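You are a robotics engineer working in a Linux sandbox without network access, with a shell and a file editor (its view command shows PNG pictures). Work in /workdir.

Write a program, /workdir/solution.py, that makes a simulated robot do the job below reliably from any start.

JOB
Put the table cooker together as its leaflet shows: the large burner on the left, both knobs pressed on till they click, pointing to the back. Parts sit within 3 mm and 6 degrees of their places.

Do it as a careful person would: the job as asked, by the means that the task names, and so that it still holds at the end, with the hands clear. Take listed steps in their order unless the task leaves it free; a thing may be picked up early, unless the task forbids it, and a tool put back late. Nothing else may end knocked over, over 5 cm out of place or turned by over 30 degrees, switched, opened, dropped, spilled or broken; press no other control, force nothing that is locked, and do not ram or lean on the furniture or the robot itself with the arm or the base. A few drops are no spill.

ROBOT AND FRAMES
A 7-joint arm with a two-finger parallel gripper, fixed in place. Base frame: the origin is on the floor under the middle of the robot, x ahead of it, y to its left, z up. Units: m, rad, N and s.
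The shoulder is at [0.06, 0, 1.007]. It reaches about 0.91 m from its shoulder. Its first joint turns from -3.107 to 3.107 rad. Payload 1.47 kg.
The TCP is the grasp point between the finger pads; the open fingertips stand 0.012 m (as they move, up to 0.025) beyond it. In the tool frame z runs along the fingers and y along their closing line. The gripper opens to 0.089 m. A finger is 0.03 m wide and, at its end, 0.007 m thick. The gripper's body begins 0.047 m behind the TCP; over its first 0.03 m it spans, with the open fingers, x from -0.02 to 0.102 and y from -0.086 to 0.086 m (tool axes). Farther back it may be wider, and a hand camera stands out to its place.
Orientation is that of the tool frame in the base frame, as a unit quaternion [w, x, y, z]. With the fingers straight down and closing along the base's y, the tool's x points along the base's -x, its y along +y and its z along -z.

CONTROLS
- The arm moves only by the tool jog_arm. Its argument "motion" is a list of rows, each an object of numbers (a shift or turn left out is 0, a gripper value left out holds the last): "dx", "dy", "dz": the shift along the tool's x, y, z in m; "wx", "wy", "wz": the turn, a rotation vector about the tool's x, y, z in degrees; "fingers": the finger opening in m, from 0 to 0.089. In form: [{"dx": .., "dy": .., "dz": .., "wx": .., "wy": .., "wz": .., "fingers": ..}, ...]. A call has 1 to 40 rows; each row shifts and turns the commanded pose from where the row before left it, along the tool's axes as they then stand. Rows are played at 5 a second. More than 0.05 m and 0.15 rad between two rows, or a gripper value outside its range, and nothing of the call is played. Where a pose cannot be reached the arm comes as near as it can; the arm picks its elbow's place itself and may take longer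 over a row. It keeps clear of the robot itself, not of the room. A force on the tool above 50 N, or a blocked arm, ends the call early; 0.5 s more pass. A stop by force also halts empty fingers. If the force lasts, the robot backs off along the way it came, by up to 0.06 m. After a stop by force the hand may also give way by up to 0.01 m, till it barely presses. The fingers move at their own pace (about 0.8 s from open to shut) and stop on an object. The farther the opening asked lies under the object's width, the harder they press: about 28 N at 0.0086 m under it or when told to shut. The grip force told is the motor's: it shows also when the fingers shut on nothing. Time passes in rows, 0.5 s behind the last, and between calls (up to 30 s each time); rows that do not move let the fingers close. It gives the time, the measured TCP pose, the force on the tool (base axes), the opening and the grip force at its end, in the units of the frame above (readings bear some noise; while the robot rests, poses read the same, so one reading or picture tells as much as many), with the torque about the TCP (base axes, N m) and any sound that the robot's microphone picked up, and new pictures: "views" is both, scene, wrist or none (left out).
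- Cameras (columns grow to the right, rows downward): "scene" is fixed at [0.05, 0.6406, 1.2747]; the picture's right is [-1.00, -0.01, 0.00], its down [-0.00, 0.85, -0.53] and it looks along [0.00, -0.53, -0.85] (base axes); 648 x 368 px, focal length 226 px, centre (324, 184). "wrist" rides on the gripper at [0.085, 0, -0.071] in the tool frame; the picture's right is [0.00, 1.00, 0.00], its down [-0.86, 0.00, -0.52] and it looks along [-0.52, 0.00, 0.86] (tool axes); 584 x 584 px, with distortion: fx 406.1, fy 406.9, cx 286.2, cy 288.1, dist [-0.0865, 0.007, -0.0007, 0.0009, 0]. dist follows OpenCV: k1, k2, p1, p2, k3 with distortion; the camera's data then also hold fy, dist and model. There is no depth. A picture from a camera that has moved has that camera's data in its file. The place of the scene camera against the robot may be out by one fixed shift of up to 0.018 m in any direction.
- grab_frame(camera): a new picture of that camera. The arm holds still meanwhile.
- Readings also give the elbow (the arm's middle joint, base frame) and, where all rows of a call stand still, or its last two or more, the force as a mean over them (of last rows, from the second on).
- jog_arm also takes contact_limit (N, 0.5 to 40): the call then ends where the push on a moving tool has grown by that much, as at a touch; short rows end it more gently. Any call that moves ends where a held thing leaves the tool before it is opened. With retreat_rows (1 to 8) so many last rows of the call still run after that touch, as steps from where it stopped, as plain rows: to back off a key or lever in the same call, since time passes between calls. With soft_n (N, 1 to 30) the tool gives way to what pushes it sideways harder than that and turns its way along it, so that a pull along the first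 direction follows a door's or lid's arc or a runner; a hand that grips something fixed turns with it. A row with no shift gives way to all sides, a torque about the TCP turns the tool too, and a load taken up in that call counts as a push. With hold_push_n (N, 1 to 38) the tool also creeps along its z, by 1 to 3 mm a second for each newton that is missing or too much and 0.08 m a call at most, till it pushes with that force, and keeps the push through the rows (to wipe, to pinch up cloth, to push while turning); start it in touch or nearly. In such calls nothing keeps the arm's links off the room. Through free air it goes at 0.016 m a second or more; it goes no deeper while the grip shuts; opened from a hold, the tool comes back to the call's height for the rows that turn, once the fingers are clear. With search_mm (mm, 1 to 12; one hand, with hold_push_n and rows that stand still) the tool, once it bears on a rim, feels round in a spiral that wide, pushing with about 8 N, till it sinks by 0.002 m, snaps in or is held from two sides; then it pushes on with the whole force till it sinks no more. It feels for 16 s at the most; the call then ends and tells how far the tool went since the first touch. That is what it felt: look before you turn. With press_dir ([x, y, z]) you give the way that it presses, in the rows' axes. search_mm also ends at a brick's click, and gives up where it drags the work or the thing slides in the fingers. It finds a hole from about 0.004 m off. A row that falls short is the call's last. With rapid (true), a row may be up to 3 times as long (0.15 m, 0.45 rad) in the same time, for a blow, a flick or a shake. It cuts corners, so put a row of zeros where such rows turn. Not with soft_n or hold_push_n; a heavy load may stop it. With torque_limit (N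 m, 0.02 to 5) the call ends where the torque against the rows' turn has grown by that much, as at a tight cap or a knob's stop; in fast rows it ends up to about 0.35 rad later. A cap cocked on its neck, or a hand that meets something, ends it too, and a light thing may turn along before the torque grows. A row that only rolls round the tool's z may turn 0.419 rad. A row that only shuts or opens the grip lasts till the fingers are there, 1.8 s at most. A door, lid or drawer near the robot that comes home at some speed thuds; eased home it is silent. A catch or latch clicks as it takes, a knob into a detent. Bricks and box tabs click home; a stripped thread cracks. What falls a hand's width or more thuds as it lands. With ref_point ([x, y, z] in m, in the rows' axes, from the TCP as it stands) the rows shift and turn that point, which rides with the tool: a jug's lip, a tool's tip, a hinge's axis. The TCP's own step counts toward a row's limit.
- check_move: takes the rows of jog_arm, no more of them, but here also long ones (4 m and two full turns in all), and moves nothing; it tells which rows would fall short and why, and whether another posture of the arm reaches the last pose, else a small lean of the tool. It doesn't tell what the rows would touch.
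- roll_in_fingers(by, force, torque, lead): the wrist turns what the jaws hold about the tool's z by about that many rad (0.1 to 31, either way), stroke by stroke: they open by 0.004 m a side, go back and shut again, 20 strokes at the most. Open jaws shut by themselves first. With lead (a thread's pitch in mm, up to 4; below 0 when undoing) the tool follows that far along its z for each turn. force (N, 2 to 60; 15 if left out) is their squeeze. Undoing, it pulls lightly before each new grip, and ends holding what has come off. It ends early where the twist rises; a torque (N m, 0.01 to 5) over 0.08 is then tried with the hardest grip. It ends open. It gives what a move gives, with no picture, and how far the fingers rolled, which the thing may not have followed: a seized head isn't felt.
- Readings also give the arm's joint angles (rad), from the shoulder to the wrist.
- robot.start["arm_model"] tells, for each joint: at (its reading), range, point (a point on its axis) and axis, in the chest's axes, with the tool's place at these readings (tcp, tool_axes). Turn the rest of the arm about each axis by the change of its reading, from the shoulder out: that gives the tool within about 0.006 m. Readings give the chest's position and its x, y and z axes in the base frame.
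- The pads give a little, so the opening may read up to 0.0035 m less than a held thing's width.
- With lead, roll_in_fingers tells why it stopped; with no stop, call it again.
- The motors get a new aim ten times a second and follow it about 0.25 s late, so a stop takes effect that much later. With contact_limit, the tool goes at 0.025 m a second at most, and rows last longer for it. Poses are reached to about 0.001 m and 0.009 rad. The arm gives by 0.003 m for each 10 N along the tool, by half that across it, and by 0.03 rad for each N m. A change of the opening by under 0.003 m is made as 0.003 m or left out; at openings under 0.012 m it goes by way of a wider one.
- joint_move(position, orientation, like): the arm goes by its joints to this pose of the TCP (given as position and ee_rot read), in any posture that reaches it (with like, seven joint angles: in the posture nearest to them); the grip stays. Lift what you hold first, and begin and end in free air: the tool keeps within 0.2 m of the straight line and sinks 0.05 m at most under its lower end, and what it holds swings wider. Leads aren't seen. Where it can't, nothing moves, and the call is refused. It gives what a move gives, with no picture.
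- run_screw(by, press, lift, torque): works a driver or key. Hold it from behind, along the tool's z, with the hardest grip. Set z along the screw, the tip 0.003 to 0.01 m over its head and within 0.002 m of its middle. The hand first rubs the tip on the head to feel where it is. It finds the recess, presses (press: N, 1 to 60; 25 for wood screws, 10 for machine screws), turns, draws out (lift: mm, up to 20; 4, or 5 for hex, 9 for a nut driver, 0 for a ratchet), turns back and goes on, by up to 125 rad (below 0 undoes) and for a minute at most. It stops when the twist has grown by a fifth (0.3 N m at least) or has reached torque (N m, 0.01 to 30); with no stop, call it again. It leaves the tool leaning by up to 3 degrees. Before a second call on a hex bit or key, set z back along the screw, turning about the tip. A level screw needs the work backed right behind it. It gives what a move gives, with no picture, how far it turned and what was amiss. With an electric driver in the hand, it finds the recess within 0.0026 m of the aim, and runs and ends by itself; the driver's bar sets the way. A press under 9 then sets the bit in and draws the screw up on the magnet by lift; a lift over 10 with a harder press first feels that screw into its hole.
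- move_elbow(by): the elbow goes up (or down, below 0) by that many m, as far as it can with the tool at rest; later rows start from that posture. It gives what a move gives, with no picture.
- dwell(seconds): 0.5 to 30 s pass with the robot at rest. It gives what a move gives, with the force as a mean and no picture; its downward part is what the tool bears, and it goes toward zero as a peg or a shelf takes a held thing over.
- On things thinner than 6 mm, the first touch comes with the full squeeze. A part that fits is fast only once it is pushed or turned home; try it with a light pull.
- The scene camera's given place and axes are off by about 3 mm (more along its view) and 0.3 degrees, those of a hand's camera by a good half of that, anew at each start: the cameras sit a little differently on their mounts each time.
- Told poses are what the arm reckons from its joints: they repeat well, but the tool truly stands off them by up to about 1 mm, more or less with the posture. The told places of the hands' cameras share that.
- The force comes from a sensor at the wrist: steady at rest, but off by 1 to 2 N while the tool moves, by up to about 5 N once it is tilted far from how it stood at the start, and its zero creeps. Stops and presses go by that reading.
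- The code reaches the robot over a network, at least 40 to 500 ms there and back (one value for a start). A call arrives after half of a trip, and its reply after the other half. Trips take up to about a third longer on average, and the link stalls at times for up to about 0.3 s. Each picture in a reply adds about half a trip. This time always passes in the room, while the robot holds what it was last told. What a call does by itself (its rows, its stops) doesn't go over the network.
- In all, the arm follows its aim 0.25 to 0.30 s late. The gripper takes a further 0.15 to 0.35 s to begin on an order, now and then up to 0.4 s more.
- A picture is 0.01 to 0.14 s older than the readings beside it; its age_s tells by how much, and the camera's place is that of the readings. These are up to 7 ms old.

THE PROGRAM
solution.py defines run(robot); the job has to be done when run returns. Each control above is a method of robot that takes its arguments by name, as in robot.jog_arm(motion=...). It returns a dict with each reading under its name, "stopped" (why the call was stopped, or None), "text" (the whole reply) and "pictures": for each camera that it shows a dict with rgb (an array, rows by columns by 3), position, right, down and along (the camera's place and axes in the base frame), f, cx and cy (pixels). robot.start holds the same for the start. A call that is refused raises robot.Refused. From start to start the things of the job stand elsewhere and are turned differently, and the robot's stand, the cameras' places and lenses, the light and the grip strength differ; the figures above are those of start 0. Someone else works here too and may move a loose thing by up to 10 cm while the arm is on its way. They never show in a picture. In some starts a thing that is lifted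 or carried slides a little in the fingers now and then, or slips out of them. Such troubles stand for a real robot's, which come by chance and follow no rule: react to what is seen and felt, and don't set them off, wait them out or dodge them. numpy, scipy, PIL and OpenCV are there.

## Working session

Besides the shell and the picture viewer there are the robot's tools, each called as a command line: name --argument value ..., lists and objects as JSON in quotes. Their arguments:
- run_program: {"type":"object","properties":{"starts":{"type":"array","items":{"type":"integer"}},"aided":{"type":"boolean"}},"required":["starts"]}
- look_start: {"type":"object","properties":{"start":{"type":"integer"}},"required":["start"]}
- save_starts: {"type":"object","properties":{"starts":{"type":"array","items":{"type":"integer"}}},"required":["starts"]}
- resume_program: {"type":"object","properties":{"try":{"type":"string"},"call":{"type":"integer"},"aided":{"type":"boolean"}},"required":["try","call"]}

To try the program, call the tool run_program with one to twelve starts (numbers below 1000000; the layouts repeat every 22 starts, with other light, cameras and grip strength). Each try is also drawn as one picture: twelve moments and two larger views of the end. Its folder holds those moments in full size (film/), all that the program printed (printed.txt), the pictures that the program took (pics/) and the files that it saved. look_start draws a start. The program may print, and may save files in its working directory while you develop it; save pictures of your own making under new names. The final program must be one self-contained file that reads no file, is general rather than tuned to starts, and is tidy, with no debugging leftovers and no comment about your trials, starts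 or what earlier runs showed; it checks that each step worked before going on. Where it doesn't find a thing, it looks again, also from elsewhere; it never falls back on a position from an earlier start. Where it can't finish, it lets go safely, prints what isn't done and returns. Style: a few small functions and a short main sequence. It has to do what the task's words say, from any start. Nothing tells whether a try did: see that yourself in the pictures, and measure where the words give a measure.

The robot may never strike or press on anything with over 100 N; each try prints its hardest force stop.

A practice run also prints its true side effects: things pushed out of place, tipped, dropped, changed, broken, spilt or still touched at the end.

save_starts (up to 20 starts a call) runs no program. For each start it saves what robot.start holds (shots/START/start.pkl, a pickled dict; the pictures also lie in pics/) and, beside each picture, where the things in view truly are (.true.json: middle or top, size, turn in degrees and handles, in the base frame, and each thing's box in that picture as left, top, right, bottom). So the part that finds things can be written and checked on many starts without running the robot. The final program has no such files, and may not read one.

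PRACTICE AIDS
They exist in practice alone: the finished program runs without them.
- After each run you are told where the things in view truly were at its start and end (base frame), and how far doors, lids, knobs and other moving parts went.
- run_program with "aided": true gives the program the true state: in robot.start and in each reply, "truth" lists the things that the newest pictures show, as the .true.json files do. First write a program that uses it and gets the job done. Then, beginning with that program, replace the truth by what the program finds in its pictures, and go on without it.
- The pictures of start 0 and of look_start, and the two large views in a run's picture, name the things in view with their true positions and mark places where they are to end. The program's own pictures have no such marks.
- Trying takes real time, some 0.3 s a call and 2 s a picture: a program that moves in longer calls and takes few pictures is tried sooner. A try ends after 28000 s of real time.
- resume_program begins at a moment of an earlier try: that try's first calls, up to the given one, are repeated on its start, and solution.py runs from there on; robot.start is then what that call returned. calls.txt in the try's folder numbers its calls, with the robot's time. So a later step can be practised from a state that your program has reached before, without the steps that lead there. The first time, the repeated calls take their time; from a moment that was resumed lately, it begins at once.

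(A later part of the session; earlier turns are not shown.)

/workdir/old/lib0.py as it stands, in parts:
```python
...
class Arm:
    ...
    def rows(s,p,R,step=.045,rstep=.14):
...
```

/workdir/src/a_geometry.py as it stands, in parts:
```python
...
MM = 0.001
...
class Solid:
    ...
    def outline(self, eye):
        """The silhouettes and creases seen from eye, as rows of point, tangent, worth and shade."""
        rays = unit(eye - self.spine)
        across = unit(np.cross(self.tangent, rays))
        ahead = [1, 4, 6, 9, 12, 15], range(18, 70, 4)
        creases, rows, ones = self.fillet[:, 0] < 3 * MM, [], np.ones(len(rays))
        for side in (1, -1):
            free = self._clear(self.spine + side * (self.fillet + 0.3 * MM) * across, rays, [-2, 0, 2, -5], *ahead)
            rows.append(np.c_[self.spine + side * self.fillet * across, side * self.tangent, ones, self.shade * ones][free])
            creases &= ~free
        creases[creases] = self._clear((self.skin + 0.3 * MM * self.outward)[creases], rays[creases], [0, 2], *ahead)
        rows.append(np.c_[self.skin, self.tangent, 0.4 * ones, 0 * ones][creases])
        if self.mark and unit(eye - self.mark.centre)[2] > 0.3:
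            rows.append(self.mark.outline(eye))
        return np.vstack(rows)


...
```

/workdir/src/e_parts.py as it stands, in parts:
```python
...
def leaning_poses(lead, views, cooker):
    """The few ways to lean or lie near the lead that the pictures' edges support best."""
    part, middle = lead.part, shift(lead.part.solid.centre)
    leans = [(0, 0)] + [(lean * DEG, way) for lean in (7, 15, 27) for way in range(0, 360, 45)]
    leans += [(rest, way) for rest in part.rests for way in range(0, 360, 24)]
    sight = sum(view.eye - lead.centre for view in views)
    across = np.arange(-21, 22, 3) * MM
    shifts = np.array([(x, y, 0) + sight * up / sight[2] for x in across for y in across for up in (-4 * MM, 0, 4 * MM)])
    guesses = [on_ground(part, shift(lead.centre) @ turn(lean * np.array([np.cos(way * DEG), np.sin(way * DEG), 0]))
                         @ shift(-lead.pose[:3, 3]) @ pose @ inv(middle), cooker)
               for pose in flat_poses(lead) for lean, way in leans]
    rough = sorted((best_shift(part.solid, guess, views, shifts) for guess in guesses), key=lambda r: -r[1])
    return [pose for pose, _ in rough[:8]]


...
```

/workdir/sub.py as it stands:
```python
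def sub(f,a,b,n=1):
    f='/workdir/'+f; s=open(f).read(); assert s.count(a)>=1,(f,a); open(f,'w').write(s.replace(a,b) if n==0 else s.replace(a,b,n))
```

```bash
cd /workdir && cat src/f_plan.py src/g_job.py
```

```text
# ---------------------------------------------------------------- choosing how to hold a part

BACK_OFF = shift(-0.035 * Z)
EDGES = Solid(boxes=FURNITURE[:2] / MM, step=4 * MM).skin


@dataclass
class Move:
    """How a part gets from one pose to another, with the tool at hold in the part's frame."""
    part: Part
    start: np.ndarray
    goal: np.ndarray
    hold: np.ndarray
    width: float


@dataclass
class Scene:
    """What the gripper has to keep clear of: points on known things, and points where something seems to lie."""
    cooker: np.ndarray
    known: np.ndarray
    clutter: np.ndarray
    free_height: float


def in_hand(move, view):
    """The pose of the held part, which may have slid or swung between the pads, and how well it fits."""
    solid, pads = move.part.solid, move.hold @ shift(fingertip(move.width) * Z)
    firm = fit(solid, view.tool @ inv(move.hold), [view], (1, 0.2, 0.1, 0.3, 0.3, 0.5), (4, 3, 2, 2), pads)
    slides = np.array([(x, 0, z) for x in range(-10, 11) for z in range(-6, 15, 2)]) * MM @ view.tool[:3, :3].T
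    swung = [view.tool @ shift(fingertip(move.width) * Z) @ turn(Y * swing * DEG) @ inv(pads)
             for swing in range(-36, 37, 3)]
    rough = sorted((best_shift(solid, guess, [view], slides) for guess in swung), key=lambda r: -r[1])
    slid = max((fit(solid, guess, [view], (4, 0.2, 4, 2, 8, 1), pivot=pads) for guess, _ in rough[:5]),
               key=lambda r: r[1])
    return slid if slid[1] > firm[1] + 0.1 else firm


def corners(boxes):
    return np.array([(x, y, z) for box in boxes for x in box[0:2] for y in box[2:4] for z in box[4:6]])


def spun(pose, part):
    """The poses that look the same as this one."""
    count = part.symmetry or 24
    return [pose @ turn(Z * 2 * np.pi * k / count) for k in range(count)]


def raised(tool, points, height):
    """The tool, lifted until the points that ride with it are at that height or above."""
    return shift(Z * max(0.0, height - apply(tool, points)[:, 2].min())) @ tool


def strain(tool, lift):
    """How awkward a pose is for the arm, there and lifted; infinite if out of its range."""
    least, most = sorted([spare_reach(tool), spare_reach(shift(Z * lift) @ tool)])
    _, _, _, *swing, roll = posture(tool)
    if least < 0.008 or most > 0.45 or abs(roll) > 150 * DEG or norm(swing) > 70 * DEG:
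        return np.inf
    return (max(0.0, 0.045 - least, most - 0.38) / 0.03) ** 2 + (roll / 1.9) ** 2 + (norm(swing) / 0.8) ** 2


def crowding(tool, width, scene):
    """How near the gripper comes to the clutter; infinite if it would touch what is known to be there."""
    boxes = np.vstack([gripper_boxes(width)[:2], gripper_boxes(width + PLAY)])
    points = np.vstack([apply(inv(scene.cooker) @ at, corners(boxes)) for at in (tool, tool @ BACK_OFF)])
    if (box_distance(FURNITURE, points).min() < 0.9 * MM
            or box_distance(boxes, apply(inv(tool), scene.known)).min(initial=1) < 0.9 * MM):
        return np.inf
    return 0.05 * np.clip(1 - box_distance(boxes, apply(inv(tool), scene.clutter)) / (5 * MM), 0, 1).sum()


def easiest(part, poses, hold, width, scene):
    """Of the part's poses at one place, each with a cost, the one that suits this hold best: (cost, pose)."""
    points = apply(poses[0][1], part.solid.skin)
    scene = replace(scene, known=scene.known[norm(scene.known - points.mean(0), axis=1) < 0.22])
    lift = max(scene.free_height - points[:, 2].min(), 0)
    best = np.inf, None
    for cost, pose in sorted(((cost + strain(pose @ hold, lift), pose) for cost, pose in poses), key=lambda o: o[0]):
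        if cost >= best[0]:
            break
        cost += crowding(pose @ hold, width, scene)
        if cost < best[0]:
            best = cost, pose
    return best


def plan(thing, goals, scene, luck):
    """The easiest move of a thing to one of the goals, or None; luck varies the choice after a failure."""
    part = thing.part
    starts = [(luck(), pose) for pose in spun(thing.pose, part)]
    best, least = None, np.inf
    for hold, width, cost in sorted(part.holds, key=lambda entry: entry[2]):
        if cost >= least:
            break
        taking, start = easiest(part, starts, hold, width, scene)
        if cost + taking < least:
            leaving, goal = easiest(part, goals, hold, width, scene)
            total = cost + taking + leaving + luck()
            if total < least:
                best, least = Move(part, start, goal, hold, width), total
    return best


def resting_poses(part, spot):
    """The ways to set a part down at a spot, each with a cost: best upright, else leaning toward the robot."""
    poses = []
    for rank, lean in enumerate(sorted({0.0, part.righting, *part.rests})):
        for way in np.arange(-180, 180, 15) * DEG:
            for spin in np.arange(0, 360, 90 if lean else 360) * DEG:
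                pose = turn(Z * (azimuth(spot) - np.pi / 2 + way)) @ turn(X * lean) @ turn(Z * spin)
                points = apply(pose, part.solid.skin)
                pose = shift(spot - np.r_[points[:, :2].mean(0), points[:, 2].min()]) @ pose
                awkward = abs(way) if lean or part.symmetry == 1 else 0.0
                poses.append((10 * rank + 2 * awkward, pose))
    return poses


def plan_drag(thing, scene):
    """A tool pose with the shut fingers on the thing's top, and the way to a roomier place beside it; or None."""
    top = np.r_[thing.centre[:2], thing.points[:, 2].max() + 5 * MM]
    tools = [shift(top) @ tool_axes(top, lean * DEG) @ turn(X * cant * DEG) @ turn(Z * roll * DEG)
             @ shift(-fingertip(0) * Z)
             for lean in range(0, 41, 8) for cant in (-16, 0, 16) for roll in range(-140, 141, 10)]
    costs = [strain(tool, 0.08) + crowding(tool, 0, scene) for tool in tools]
    around = np.vstack([scene.known, scene.clutter])

    def room(way):
        x, y, _ = apply(inv(scene.cooker), top + way)
        return norm((around - top - way)[:, :2], axis=1).min() + (ground(x, y) == FURNITURE[1, 5])

    ways = [apply(turn(Z * angle * DEG), 0.035 * X) for angle in range(0, 360, 15)]
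    return (tools[np.argmin(costs)], max(ways, key=room)) if min(costs) < np.inf else None


# ---------------------------------------------------------------- the job

HOVER = 0.012


class GiveUp(Exception):
    pass


class Job:
    """The arm and what is known about the work place."""

    def __init__(self, robot):
        self.arm = Arm(robot)
        self.cooker = self.wood = None
        self.leads, self.seated = [], []
        self.random = np.random.default_rng(0)

    @property
    def known(self):
        """Points on the edges of everything whose place is known."""
        return np.vstack([apply(self.cooker, EDGES), apply(self.cooker, FITTINGS.skin)]
                         + [thing.points for thing in self.seated])

    @property
    def missing(self):
        """The parts that are still to be fitted, once for each empty seat."""
        return [part for part in LEAFLET_ORDER for _ in part.seats[sum(thing.part is part for thing in self.seated):]]

    @property
    def free_height(self):
        return self.known[:, 2].max() + 0.014

    def route(self, goal, load=np.zeros((0, 3))):
        """Up, across above everything, and down to the goal."""
        points = np.vstack([corners(gripper_boxes(self.arm.opening)), load])
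        return [raised(self.arm.pose, points, self.free_height), raised(goal, points, self.free_height), goal]

    def picture(self):
        view = self.arm.picture()
        view.screens.append((self.cooker, FURNITURE[:1]))
        return view

    def look(self, point, distance, roll=0.0, lean=22 * DEG, angle=22 * DEG):
        goal = viewpoint(point, distance, roll, lean, angle)
        goal = raised(goal, corners(gripper_boxes(0.03)), self.free_height + 0.01)
        if abs(self.arm.reading["joint angles"][2]) > 0.8:
            high = raised(goal, np.zeros((1, 3)), self.free_height + 0.09)
            self.arm.sweep(self.route(high))
            self.arm.unfold(high)
        self.arm.sweep(self.route(goal))
        if self.arm.opening < 0.08:
            self.arm.grip(FULL_OPENING)
        return self.picture()

    def find_cooker(self):
        """Look round for the cooker, feel its height, and measure it and the camera's mount from several sides."""
        places = [(radius, angle * DEG) for radius in (0.62, 0.48) for angle in (25, 0, 50, -25, 75, -50, -75)]
        for k, (radius, angle) in enumerate(places):
            target = np.array([SHOULDER[0] + radius * np.cos(angle), radius * np.sin(angle), USUAL_TOP_HEIGHT])
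            self.arm.sweep([viewpoint(target, 0.42)]) if k else self.arm.unfold(viewpoint(target, 0.42))
            cooker = spot_cooker(self.arm.picture())
            if cooker is None:
                continue
            views = []
            for point, distance, roll in ((0 * X, 0.28, 100), (0 * X, 0.30, 0), (0 * X, 0.28, -100),
                                          (BURNERS[0], 0.19, 0), (BURNERS[1], 0.19, 0)):
                self.arm.sweep([viewpoint(apply(cooker, point), distance, roll * DEG, 10 * DEG, 28 * DEG)])
                views.append(self.arm.picture())
            self.cooker, self.arm.mount, share = calibrate(cooker, views, 20)
            if share > 0.5:
                self.cooker[2, 3] = self.feel_top()
                self.cooker, self.arm.mount, _ = calibrate(self.cooker, views, 0.01)
                return
        raise GiveUp("the cooker was not found")

    def feel_top(self):
        point = apply(self.cooker, [0, -0.03, 0])
        tool = shift(point) @ tool_axes(point, 8 * DEG) @ shift(-fingertip(0.02) * Z)
        self.arm.sweep(self.route(shift(0.012 * Z) @ tool), fingers=0.02)
        if self.arm.line(shift(-0.006 * Z) @ tool, step=MM, contact_limit=3):
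            raise GiveUp("the cooker's top is not where it was seen")
        return apply(self.arm.pose, corners(gripper_boxes(self.arm.opening)[:2]))[:, 2].min()

    def survey(self, offset=(0.0, 0.0)):
        """Look along the board and note where the loose parts seem to be."""
        views = []
        for x in (0.40, 0.14, -0.14, -0.40):
            point = apply(self.cooker, [x + offset[0], offset[1] - 0.11, FURNITURE[1, 5]])
            facing = azimuth(point) - untwist(self.cooker)[5] - np.pi / 2
            views.append(self.look(point, 0.43, facing, 22 * DEG, 20 * DEG))
        if self.wood is None:
            self.wood = wood_colour(views, self.cooker)
        self.leads = leads_in(views, list(dict.fromkeys(self.missing)), self.cooker, self.wood)

    def is_loose(self, thing):
        return all(norm(thing.centre - other.centre) > 0.02 for other in self.seated if other.part is thing.part)

    def examine(self, lead, enough):
        """Look closely from two sides: the thing at or near the lead and the clutter round it, or None."""
        for _ in range(3):
            distance = 0.20 + lead.part.face[1] * MM
            views = [self.look(lead.centre, distance, roll * DEG, 20 * DEG, 28 * DEG) for roll in (-35, 35)]
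            places = [lead, *distinct(likely_places(views[0], [lead.part], self.cooker, self.wood))[:3],
                      likely_outline(lead, views, self.cooker)]
            things = (recognise(place, views, self.cooker, self.wood) for place in places)
            thing = next((thing for thing in things if thing.score > enough and self.is_loose(thing)), None)
            if thing is None:
                return None
            if norm(thing.centre - lead.centre) < (0.03 if thing.score > 0.62 else 0.005):
                break
            lead = thing
        return thing, clutter_in(views, thing.centre, self.cooker, self.wood, but=thing)

    def locate(self, part, seat):
        """Follow the leads; when they run out, look over the board again from elsewhere and be less choosy."""
        for enough, offset in (0.48, (0.0, 0.07)), (0.45, (0.08, -0.04)), (0.42, (-0.08, 0.12)), (0.39, None):
            leads = [lead for lead in self.leads if lead.part is part and self.is_loose(lead)][:4]
            count = self.missing.count(part)
            leads[:count] = sorted(leads[:count], key=lambda lead: (lead.score < 1) * norm(lead.centre - seat[:3, 3]))
            for lead in leads:
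                self.leads.remove(lead)
                found = self.examine(lead, enough)
                if found:
                    self.leads = [lead for lead in self.leads if norm(lead.centre - found[0].centre) > 0.025]
                    return found
            if offset:
                self.survey(offset)
        raise GiveUp(f"no loose {part.name} was found")

    def free_spot(self, thing):
        """A bare place on the board beside the cooker, and the clutter round it."""
        side = np.sign(apply(inv(self.cooker), thing.centre)[0])
        x, y = np.meshgrid(side * np.arange(0.28, 0.40, 0.01), np.arange(-0.18, -0.03, 0.01))
        spots = apply(self.cooker, np.dstack([x, y, ground(x, y)]).reshape(-1, 3))
        view = self.look(spots.mean(0), 0.33)
        clutter = clutter_in([view], spots.mean(0), self.cooker, self.wood, but=thing)
        room = np.array([norm((clutter - spot)[:, :2], axis=1).min(initial=0.08) for spot in spots])
        return spots[np.argmax(room - 0.1 * norm(spots - SHOULDER, axis=1))], clutter

    def suspect(self, part, pose):
        """Note that the part may lie under this pose."""
        x, y, _ = apply(inv(self.cooker) @ pose, part.solid.centre)
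        self.leads.insert(0, Thing(part, self.cooker @ shift([x, y, ground(x, y)])))

    def holds(self, move):
        return max(1.2 * MM, move.width - 6 * MM) < self.arm.opening < move.width + 4 * MM

    def let_go(self, move):
        self.arm.grip(move.width + PLAY)
        self.arm.line(self.arm.pose @ BACK_OFF)

    def pick(self, move):
        """Take the part; False if it is no longer there or the fingers didn't get it."""
        arm = self.arm
        arm.sweep(self.route(move.start @ move.hold @ BACK_OFF), fingers=min(move.width + PLAY, FULL_OPENING))
        pose, share = fit(move.part.solid, move.start, [self.picture()], (1, 1, 0.1, 0.2, 0.2, 1), (4, 3, 2, 2))
        if share < 0.25 or norm(pose[:3, 3] - move.start[:3, 3]) > 3 * MM:
            return False
        grasp = pose @ move.hold
        arm.approach(grasp, -grasp[:3, 2], (16, 7, 0))
        miss = apply(inv(grasp), arm.pose[:3, 3])
        if norm(miss) < 2.5 * MM:
            arm.grip(0)
            if self.holds(move):
                move.hold = move.hold @ shift(miss * [1, 0, 1])
                return True
        self.let_go(move)
        return False

    def carry(self, move, goal):
        """Take the held part to a pose; False if it slipped out or the arm fell short."""
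        for stop in self.route(goal @ move.hold, apply(inv(move.hold), move.part.solid.skin)):
            self.arm.sweep([stop])
            if not (self.holds(move) and near(self.arm.pose, stop, 10 * MM, 5 * DEG)):
                return False
        return True

    def line_up(self, move, goal, above):
        """Hover over the goal and see how the part sits in the fingers; the tool's pose at the goal, or None."""
        for _ in range(4):
            self.arm.line(shift(Z * above) @ goal @ move.hold)
            view = self.picture()
            if not self.holds(move):
                return None
            expected = view.tool @ inv(move.hold)
            pose, share = in_hand(move, view)
            if share < 0.18:
                return None
            move.hold = inv(pose) @ view.tool
            if near(pose, expected, 1.5 * MM, 3 * DEG):
                break
        cooker, _ = fit(SOCKET_SHAPES, self.cooker, [view], (0.3, 0.3, 0.05, 0.01, 0.01, 0.05), (3, 2, 2))
        return cooker @ inv(self.cooker) @ goal @ move.hold

    def click_on(self):
        """Press ever harder until the knob clicks."""
        arm = self.arm
        for force in (10, 17, 24, 31, 38):
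            if not arm.clicked:
                arm.press(force)
                arm.give_way()
        if not arm.clicked:
            arm.line(shift(-2 * MM * Z) @ arm.pose)
        arm.press(2)
        arm.give_way()
        return arm.clicked

    def insert(self, move):
        """Lower the held part into its seat, feeling for it where it meets a rim; False if it won't go home."""
        arm, entry = self.arm, move.part.entry
        for _ in range(3):
            home = self.line_up(move, move.goal, entry + HOVER)
            if home is None:
                return False
            arm.clicked = False
            arm.approach(home, Z, (entry / MM + 6, entry / MM + 2, -2))
            if arm.pose[2, 3] > home[2, 3] + 3.5 * MM and self.holds(move):
                arm.press(8, search_mm=4)
            if arm.pose[2, 3] < home[2, 3] + 3.5 * MM and (move.part is not KNOB or self.click_on()):
                return True
        return False

    def set_down(self, move, goal):
        """Put the held part down at a pose on the board or, if the arm can't get there, where it is."""
        if self.carry(move, shift(Z * HOVER) @ goal):
            self.line_up(move, goal, HOVER)
        self.suspect(move.part, self.arm.pose @ inv(move.hold))
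        if self.holds(move):
            self.arm.approach(self.arm.pose, Z, (-200,))
            self.let_go(move)

    def sits(self, part, seat):
        """Whether a picture, from here or else from farther off, shows the part in its seat."""
        for picture in self.picture, lambda: self.look(seat[:3, 3], 0.22, 30 * DEG):
            pose, share = fit(part.solid, seat, [picture()], (2, 2, 0.5, 3, 3, 5), (5, 3, 2, 2))
            if share > 0.35 and near(pose, seat, 2.5 * MM, 5 * DEG):
                return True
        return False

    def drag(self, thing, scene):
        """Slide a thing that the fingers can't get round to a roomier place."""
        arm, found = self.arm, plan_drag(thing, scene)
        if found is None:
            raise GiveUp(f"the {thing.part.name} lies where it can't be taken")
        tool, way = found
        arm.sweep(self.route(shift(HOVER * Z) @ tool), fingers=0)
        arm.approach(tool, Z, (-15,))
        arm.press(5, way)
        self.suspect(thing.part, shift(way) @ thing.pose)

    def choose(self, thing, scene, seat, daring):
        """A move to the seat or, where no hold suits both places, to a better spot on the board; or None."""
        def luck():
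            return self.random.uniform(0, daring)

        move = plan(thing, [(0.0, pose) for pose in spun(seat, thing.part)], scene, luck)
        if move is None:
            spot, clutter = self.free_spot(thing)
            scene = replace(scene, clutter=np.vstack([scene.clutter, clutter]))
            move = plan(thing, resting_poses(thing.part, spot), scene, luck)
        return move

    def deliver(self, move, seat):
        """Take the held part where the move leads; True if it then sits in its seat."""
        part = move.part
        if norm(move.goal[:3, 3] - seat[:3, 3]) > MM:
            self.set_down(move, move.goal)
        elif self.carry(move, shift(Z * (part.entry + HOVER)) @ move.goal) and self.insert(move):
            self.let_go(move)
            if self.sits(part, move.goal):
                return True
            self.leads.insert(0, Thing(part, move.goal))
        elif self.holds(move):
            self.set_down(move, move.start)
        else:
            self.suspect(part, self.arm.pose @ inv(move.hold))
        return False

    def install(self, part, place):
        seat = self.cooker @ shift(place) @ turn(Z * np.pi / 4 * (part is SUPPORT))
        misses = 0
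        for attempt in range(14):
            thing, clutter = self.locate(part, seat)
            scene = Scene(self.cooker, self.known, clutter, self.free_height)
            move = self.choose(thing, scene, seat, min(attempt, 3)) if misses < 3 else None
            if move is None:
                self.drag(thing, scene)
                misses = 0
            elif not self.pick(move):
                self.suspect(part, thing.pose)
                misses += 1
            elif self.deliver(move, seat):
                self.seated.append(Thing(part, move.goal))
                return
        raise GiveUp(f"the {part.name} would not go into its seat")

    def stand_clear(self):
        """Put down whatever is still held, and lift the hand away from the work."""
        arm = self.arm
        if arm.reading["gripper_force"] > 10 and arm.opening > 1.2 * MM:
            arm.approach(arm.pose, Z, (-200,))
            arm.grip(arm.opening + PLAY)
        arm.line(shift(0.1 * Z) @ arm.pose)


def run(robot):
    job = Job(robot)
    try:
        job.find_cooker()
        job.survey()
        for part in LEAFLET_ORDER:
            for place in part.seats:
                job.install(part, place)
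    except (GiveUp, robot.Refused) as reason:
        print(f"Stopped because {reason}. Not fitted: {', '.join(part.name for part in job.missing)}.")
    job.stand_clear()
```

```bash
cd /workdir && cat build.sh && cat sub.py && ./build.sh && awk 'length>120{print FILENAME": "FNR": "length}' src/*.py; python -m pyflakes solution.py 2>&1 | head
```

```text
#!/bin/sh
# build.sh [main file]
cd /workdir && cat src/[a-y]_*.py ${1:+dev/$1} > solution.py
def sub(f,a,b,n=1):
    f='/workdir/'+f; s=open(f).read(); assert s.count(a)>=1,(f,a); open(f,'w').write(s.replace(a,b) if n==0 else s.replace(a,b,n))
src/a_geometry.py: 128: 124
src/e_parts.py: 102: 121
python3.13: No module named pyflakes
```

```bash
cd /workdir && python - <<'E'
from sub import sub
sub('src/a_geometry.py','''            rows.append(np.c_[self.spine + side * self.fillet * across, side * self.tangent, ones, self.shade * ones][free])
''','''            rim = self.spine + side * self.fillet * across
            rows.append(np.c_[rim, side * self.tangent, ones, self.shade * ones][free])
''')
sub('src/e_parts.py','''for up in (-4 * MM, 0, 4 * MM)])''','''for up in (-4, 0, 4)]) * MM''')
sub('src/e_parts.py','''    across = np.arange(-21, 22, 3) * MM
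''','''    across = range(-21, 22, 3)
''')
E
./build.sh && awk 'length>120{print FILENAME": "FNR": "length}' src/*.py; grep -n -A3 "across = range" solution.py
python - <<'E'
import ast,re
src=open('/workdir/solution.py').read()
t=ast.parse(src)
names=[]
for n in ast.walk(t):
    if isinstance(n,(ast.FunctionDef,ast.ClassDef)): names.append(n.name)
for n in t.body:
    if isinstance(n,ast.Assign):
        for tt in n.targets:
            for m in ast.walk(tt):
                if isinstance(m,ast.Name): names.append(m.id)
for n in names:
    if len(re.findall(r'\b'+n+r'\b',src))<2: print('unused',n)
E
```

```text
686:    across = range(-21, 22, 3)
687-    shifts = np.array([(x, y, 0) + sight * up / sight[2] for x in across for y in across for up in (-4, 0, 4)]) * MM
688-    guesses = [on_ground(part, shift(lead.centre) @ turn(lean * np.array([np.cos(way * DEG), np.sin(way * DEG), 0]))
689-                         @ shift(-lead.pose[:3, 3]) @ pose @ inv(middle), cooker)
```

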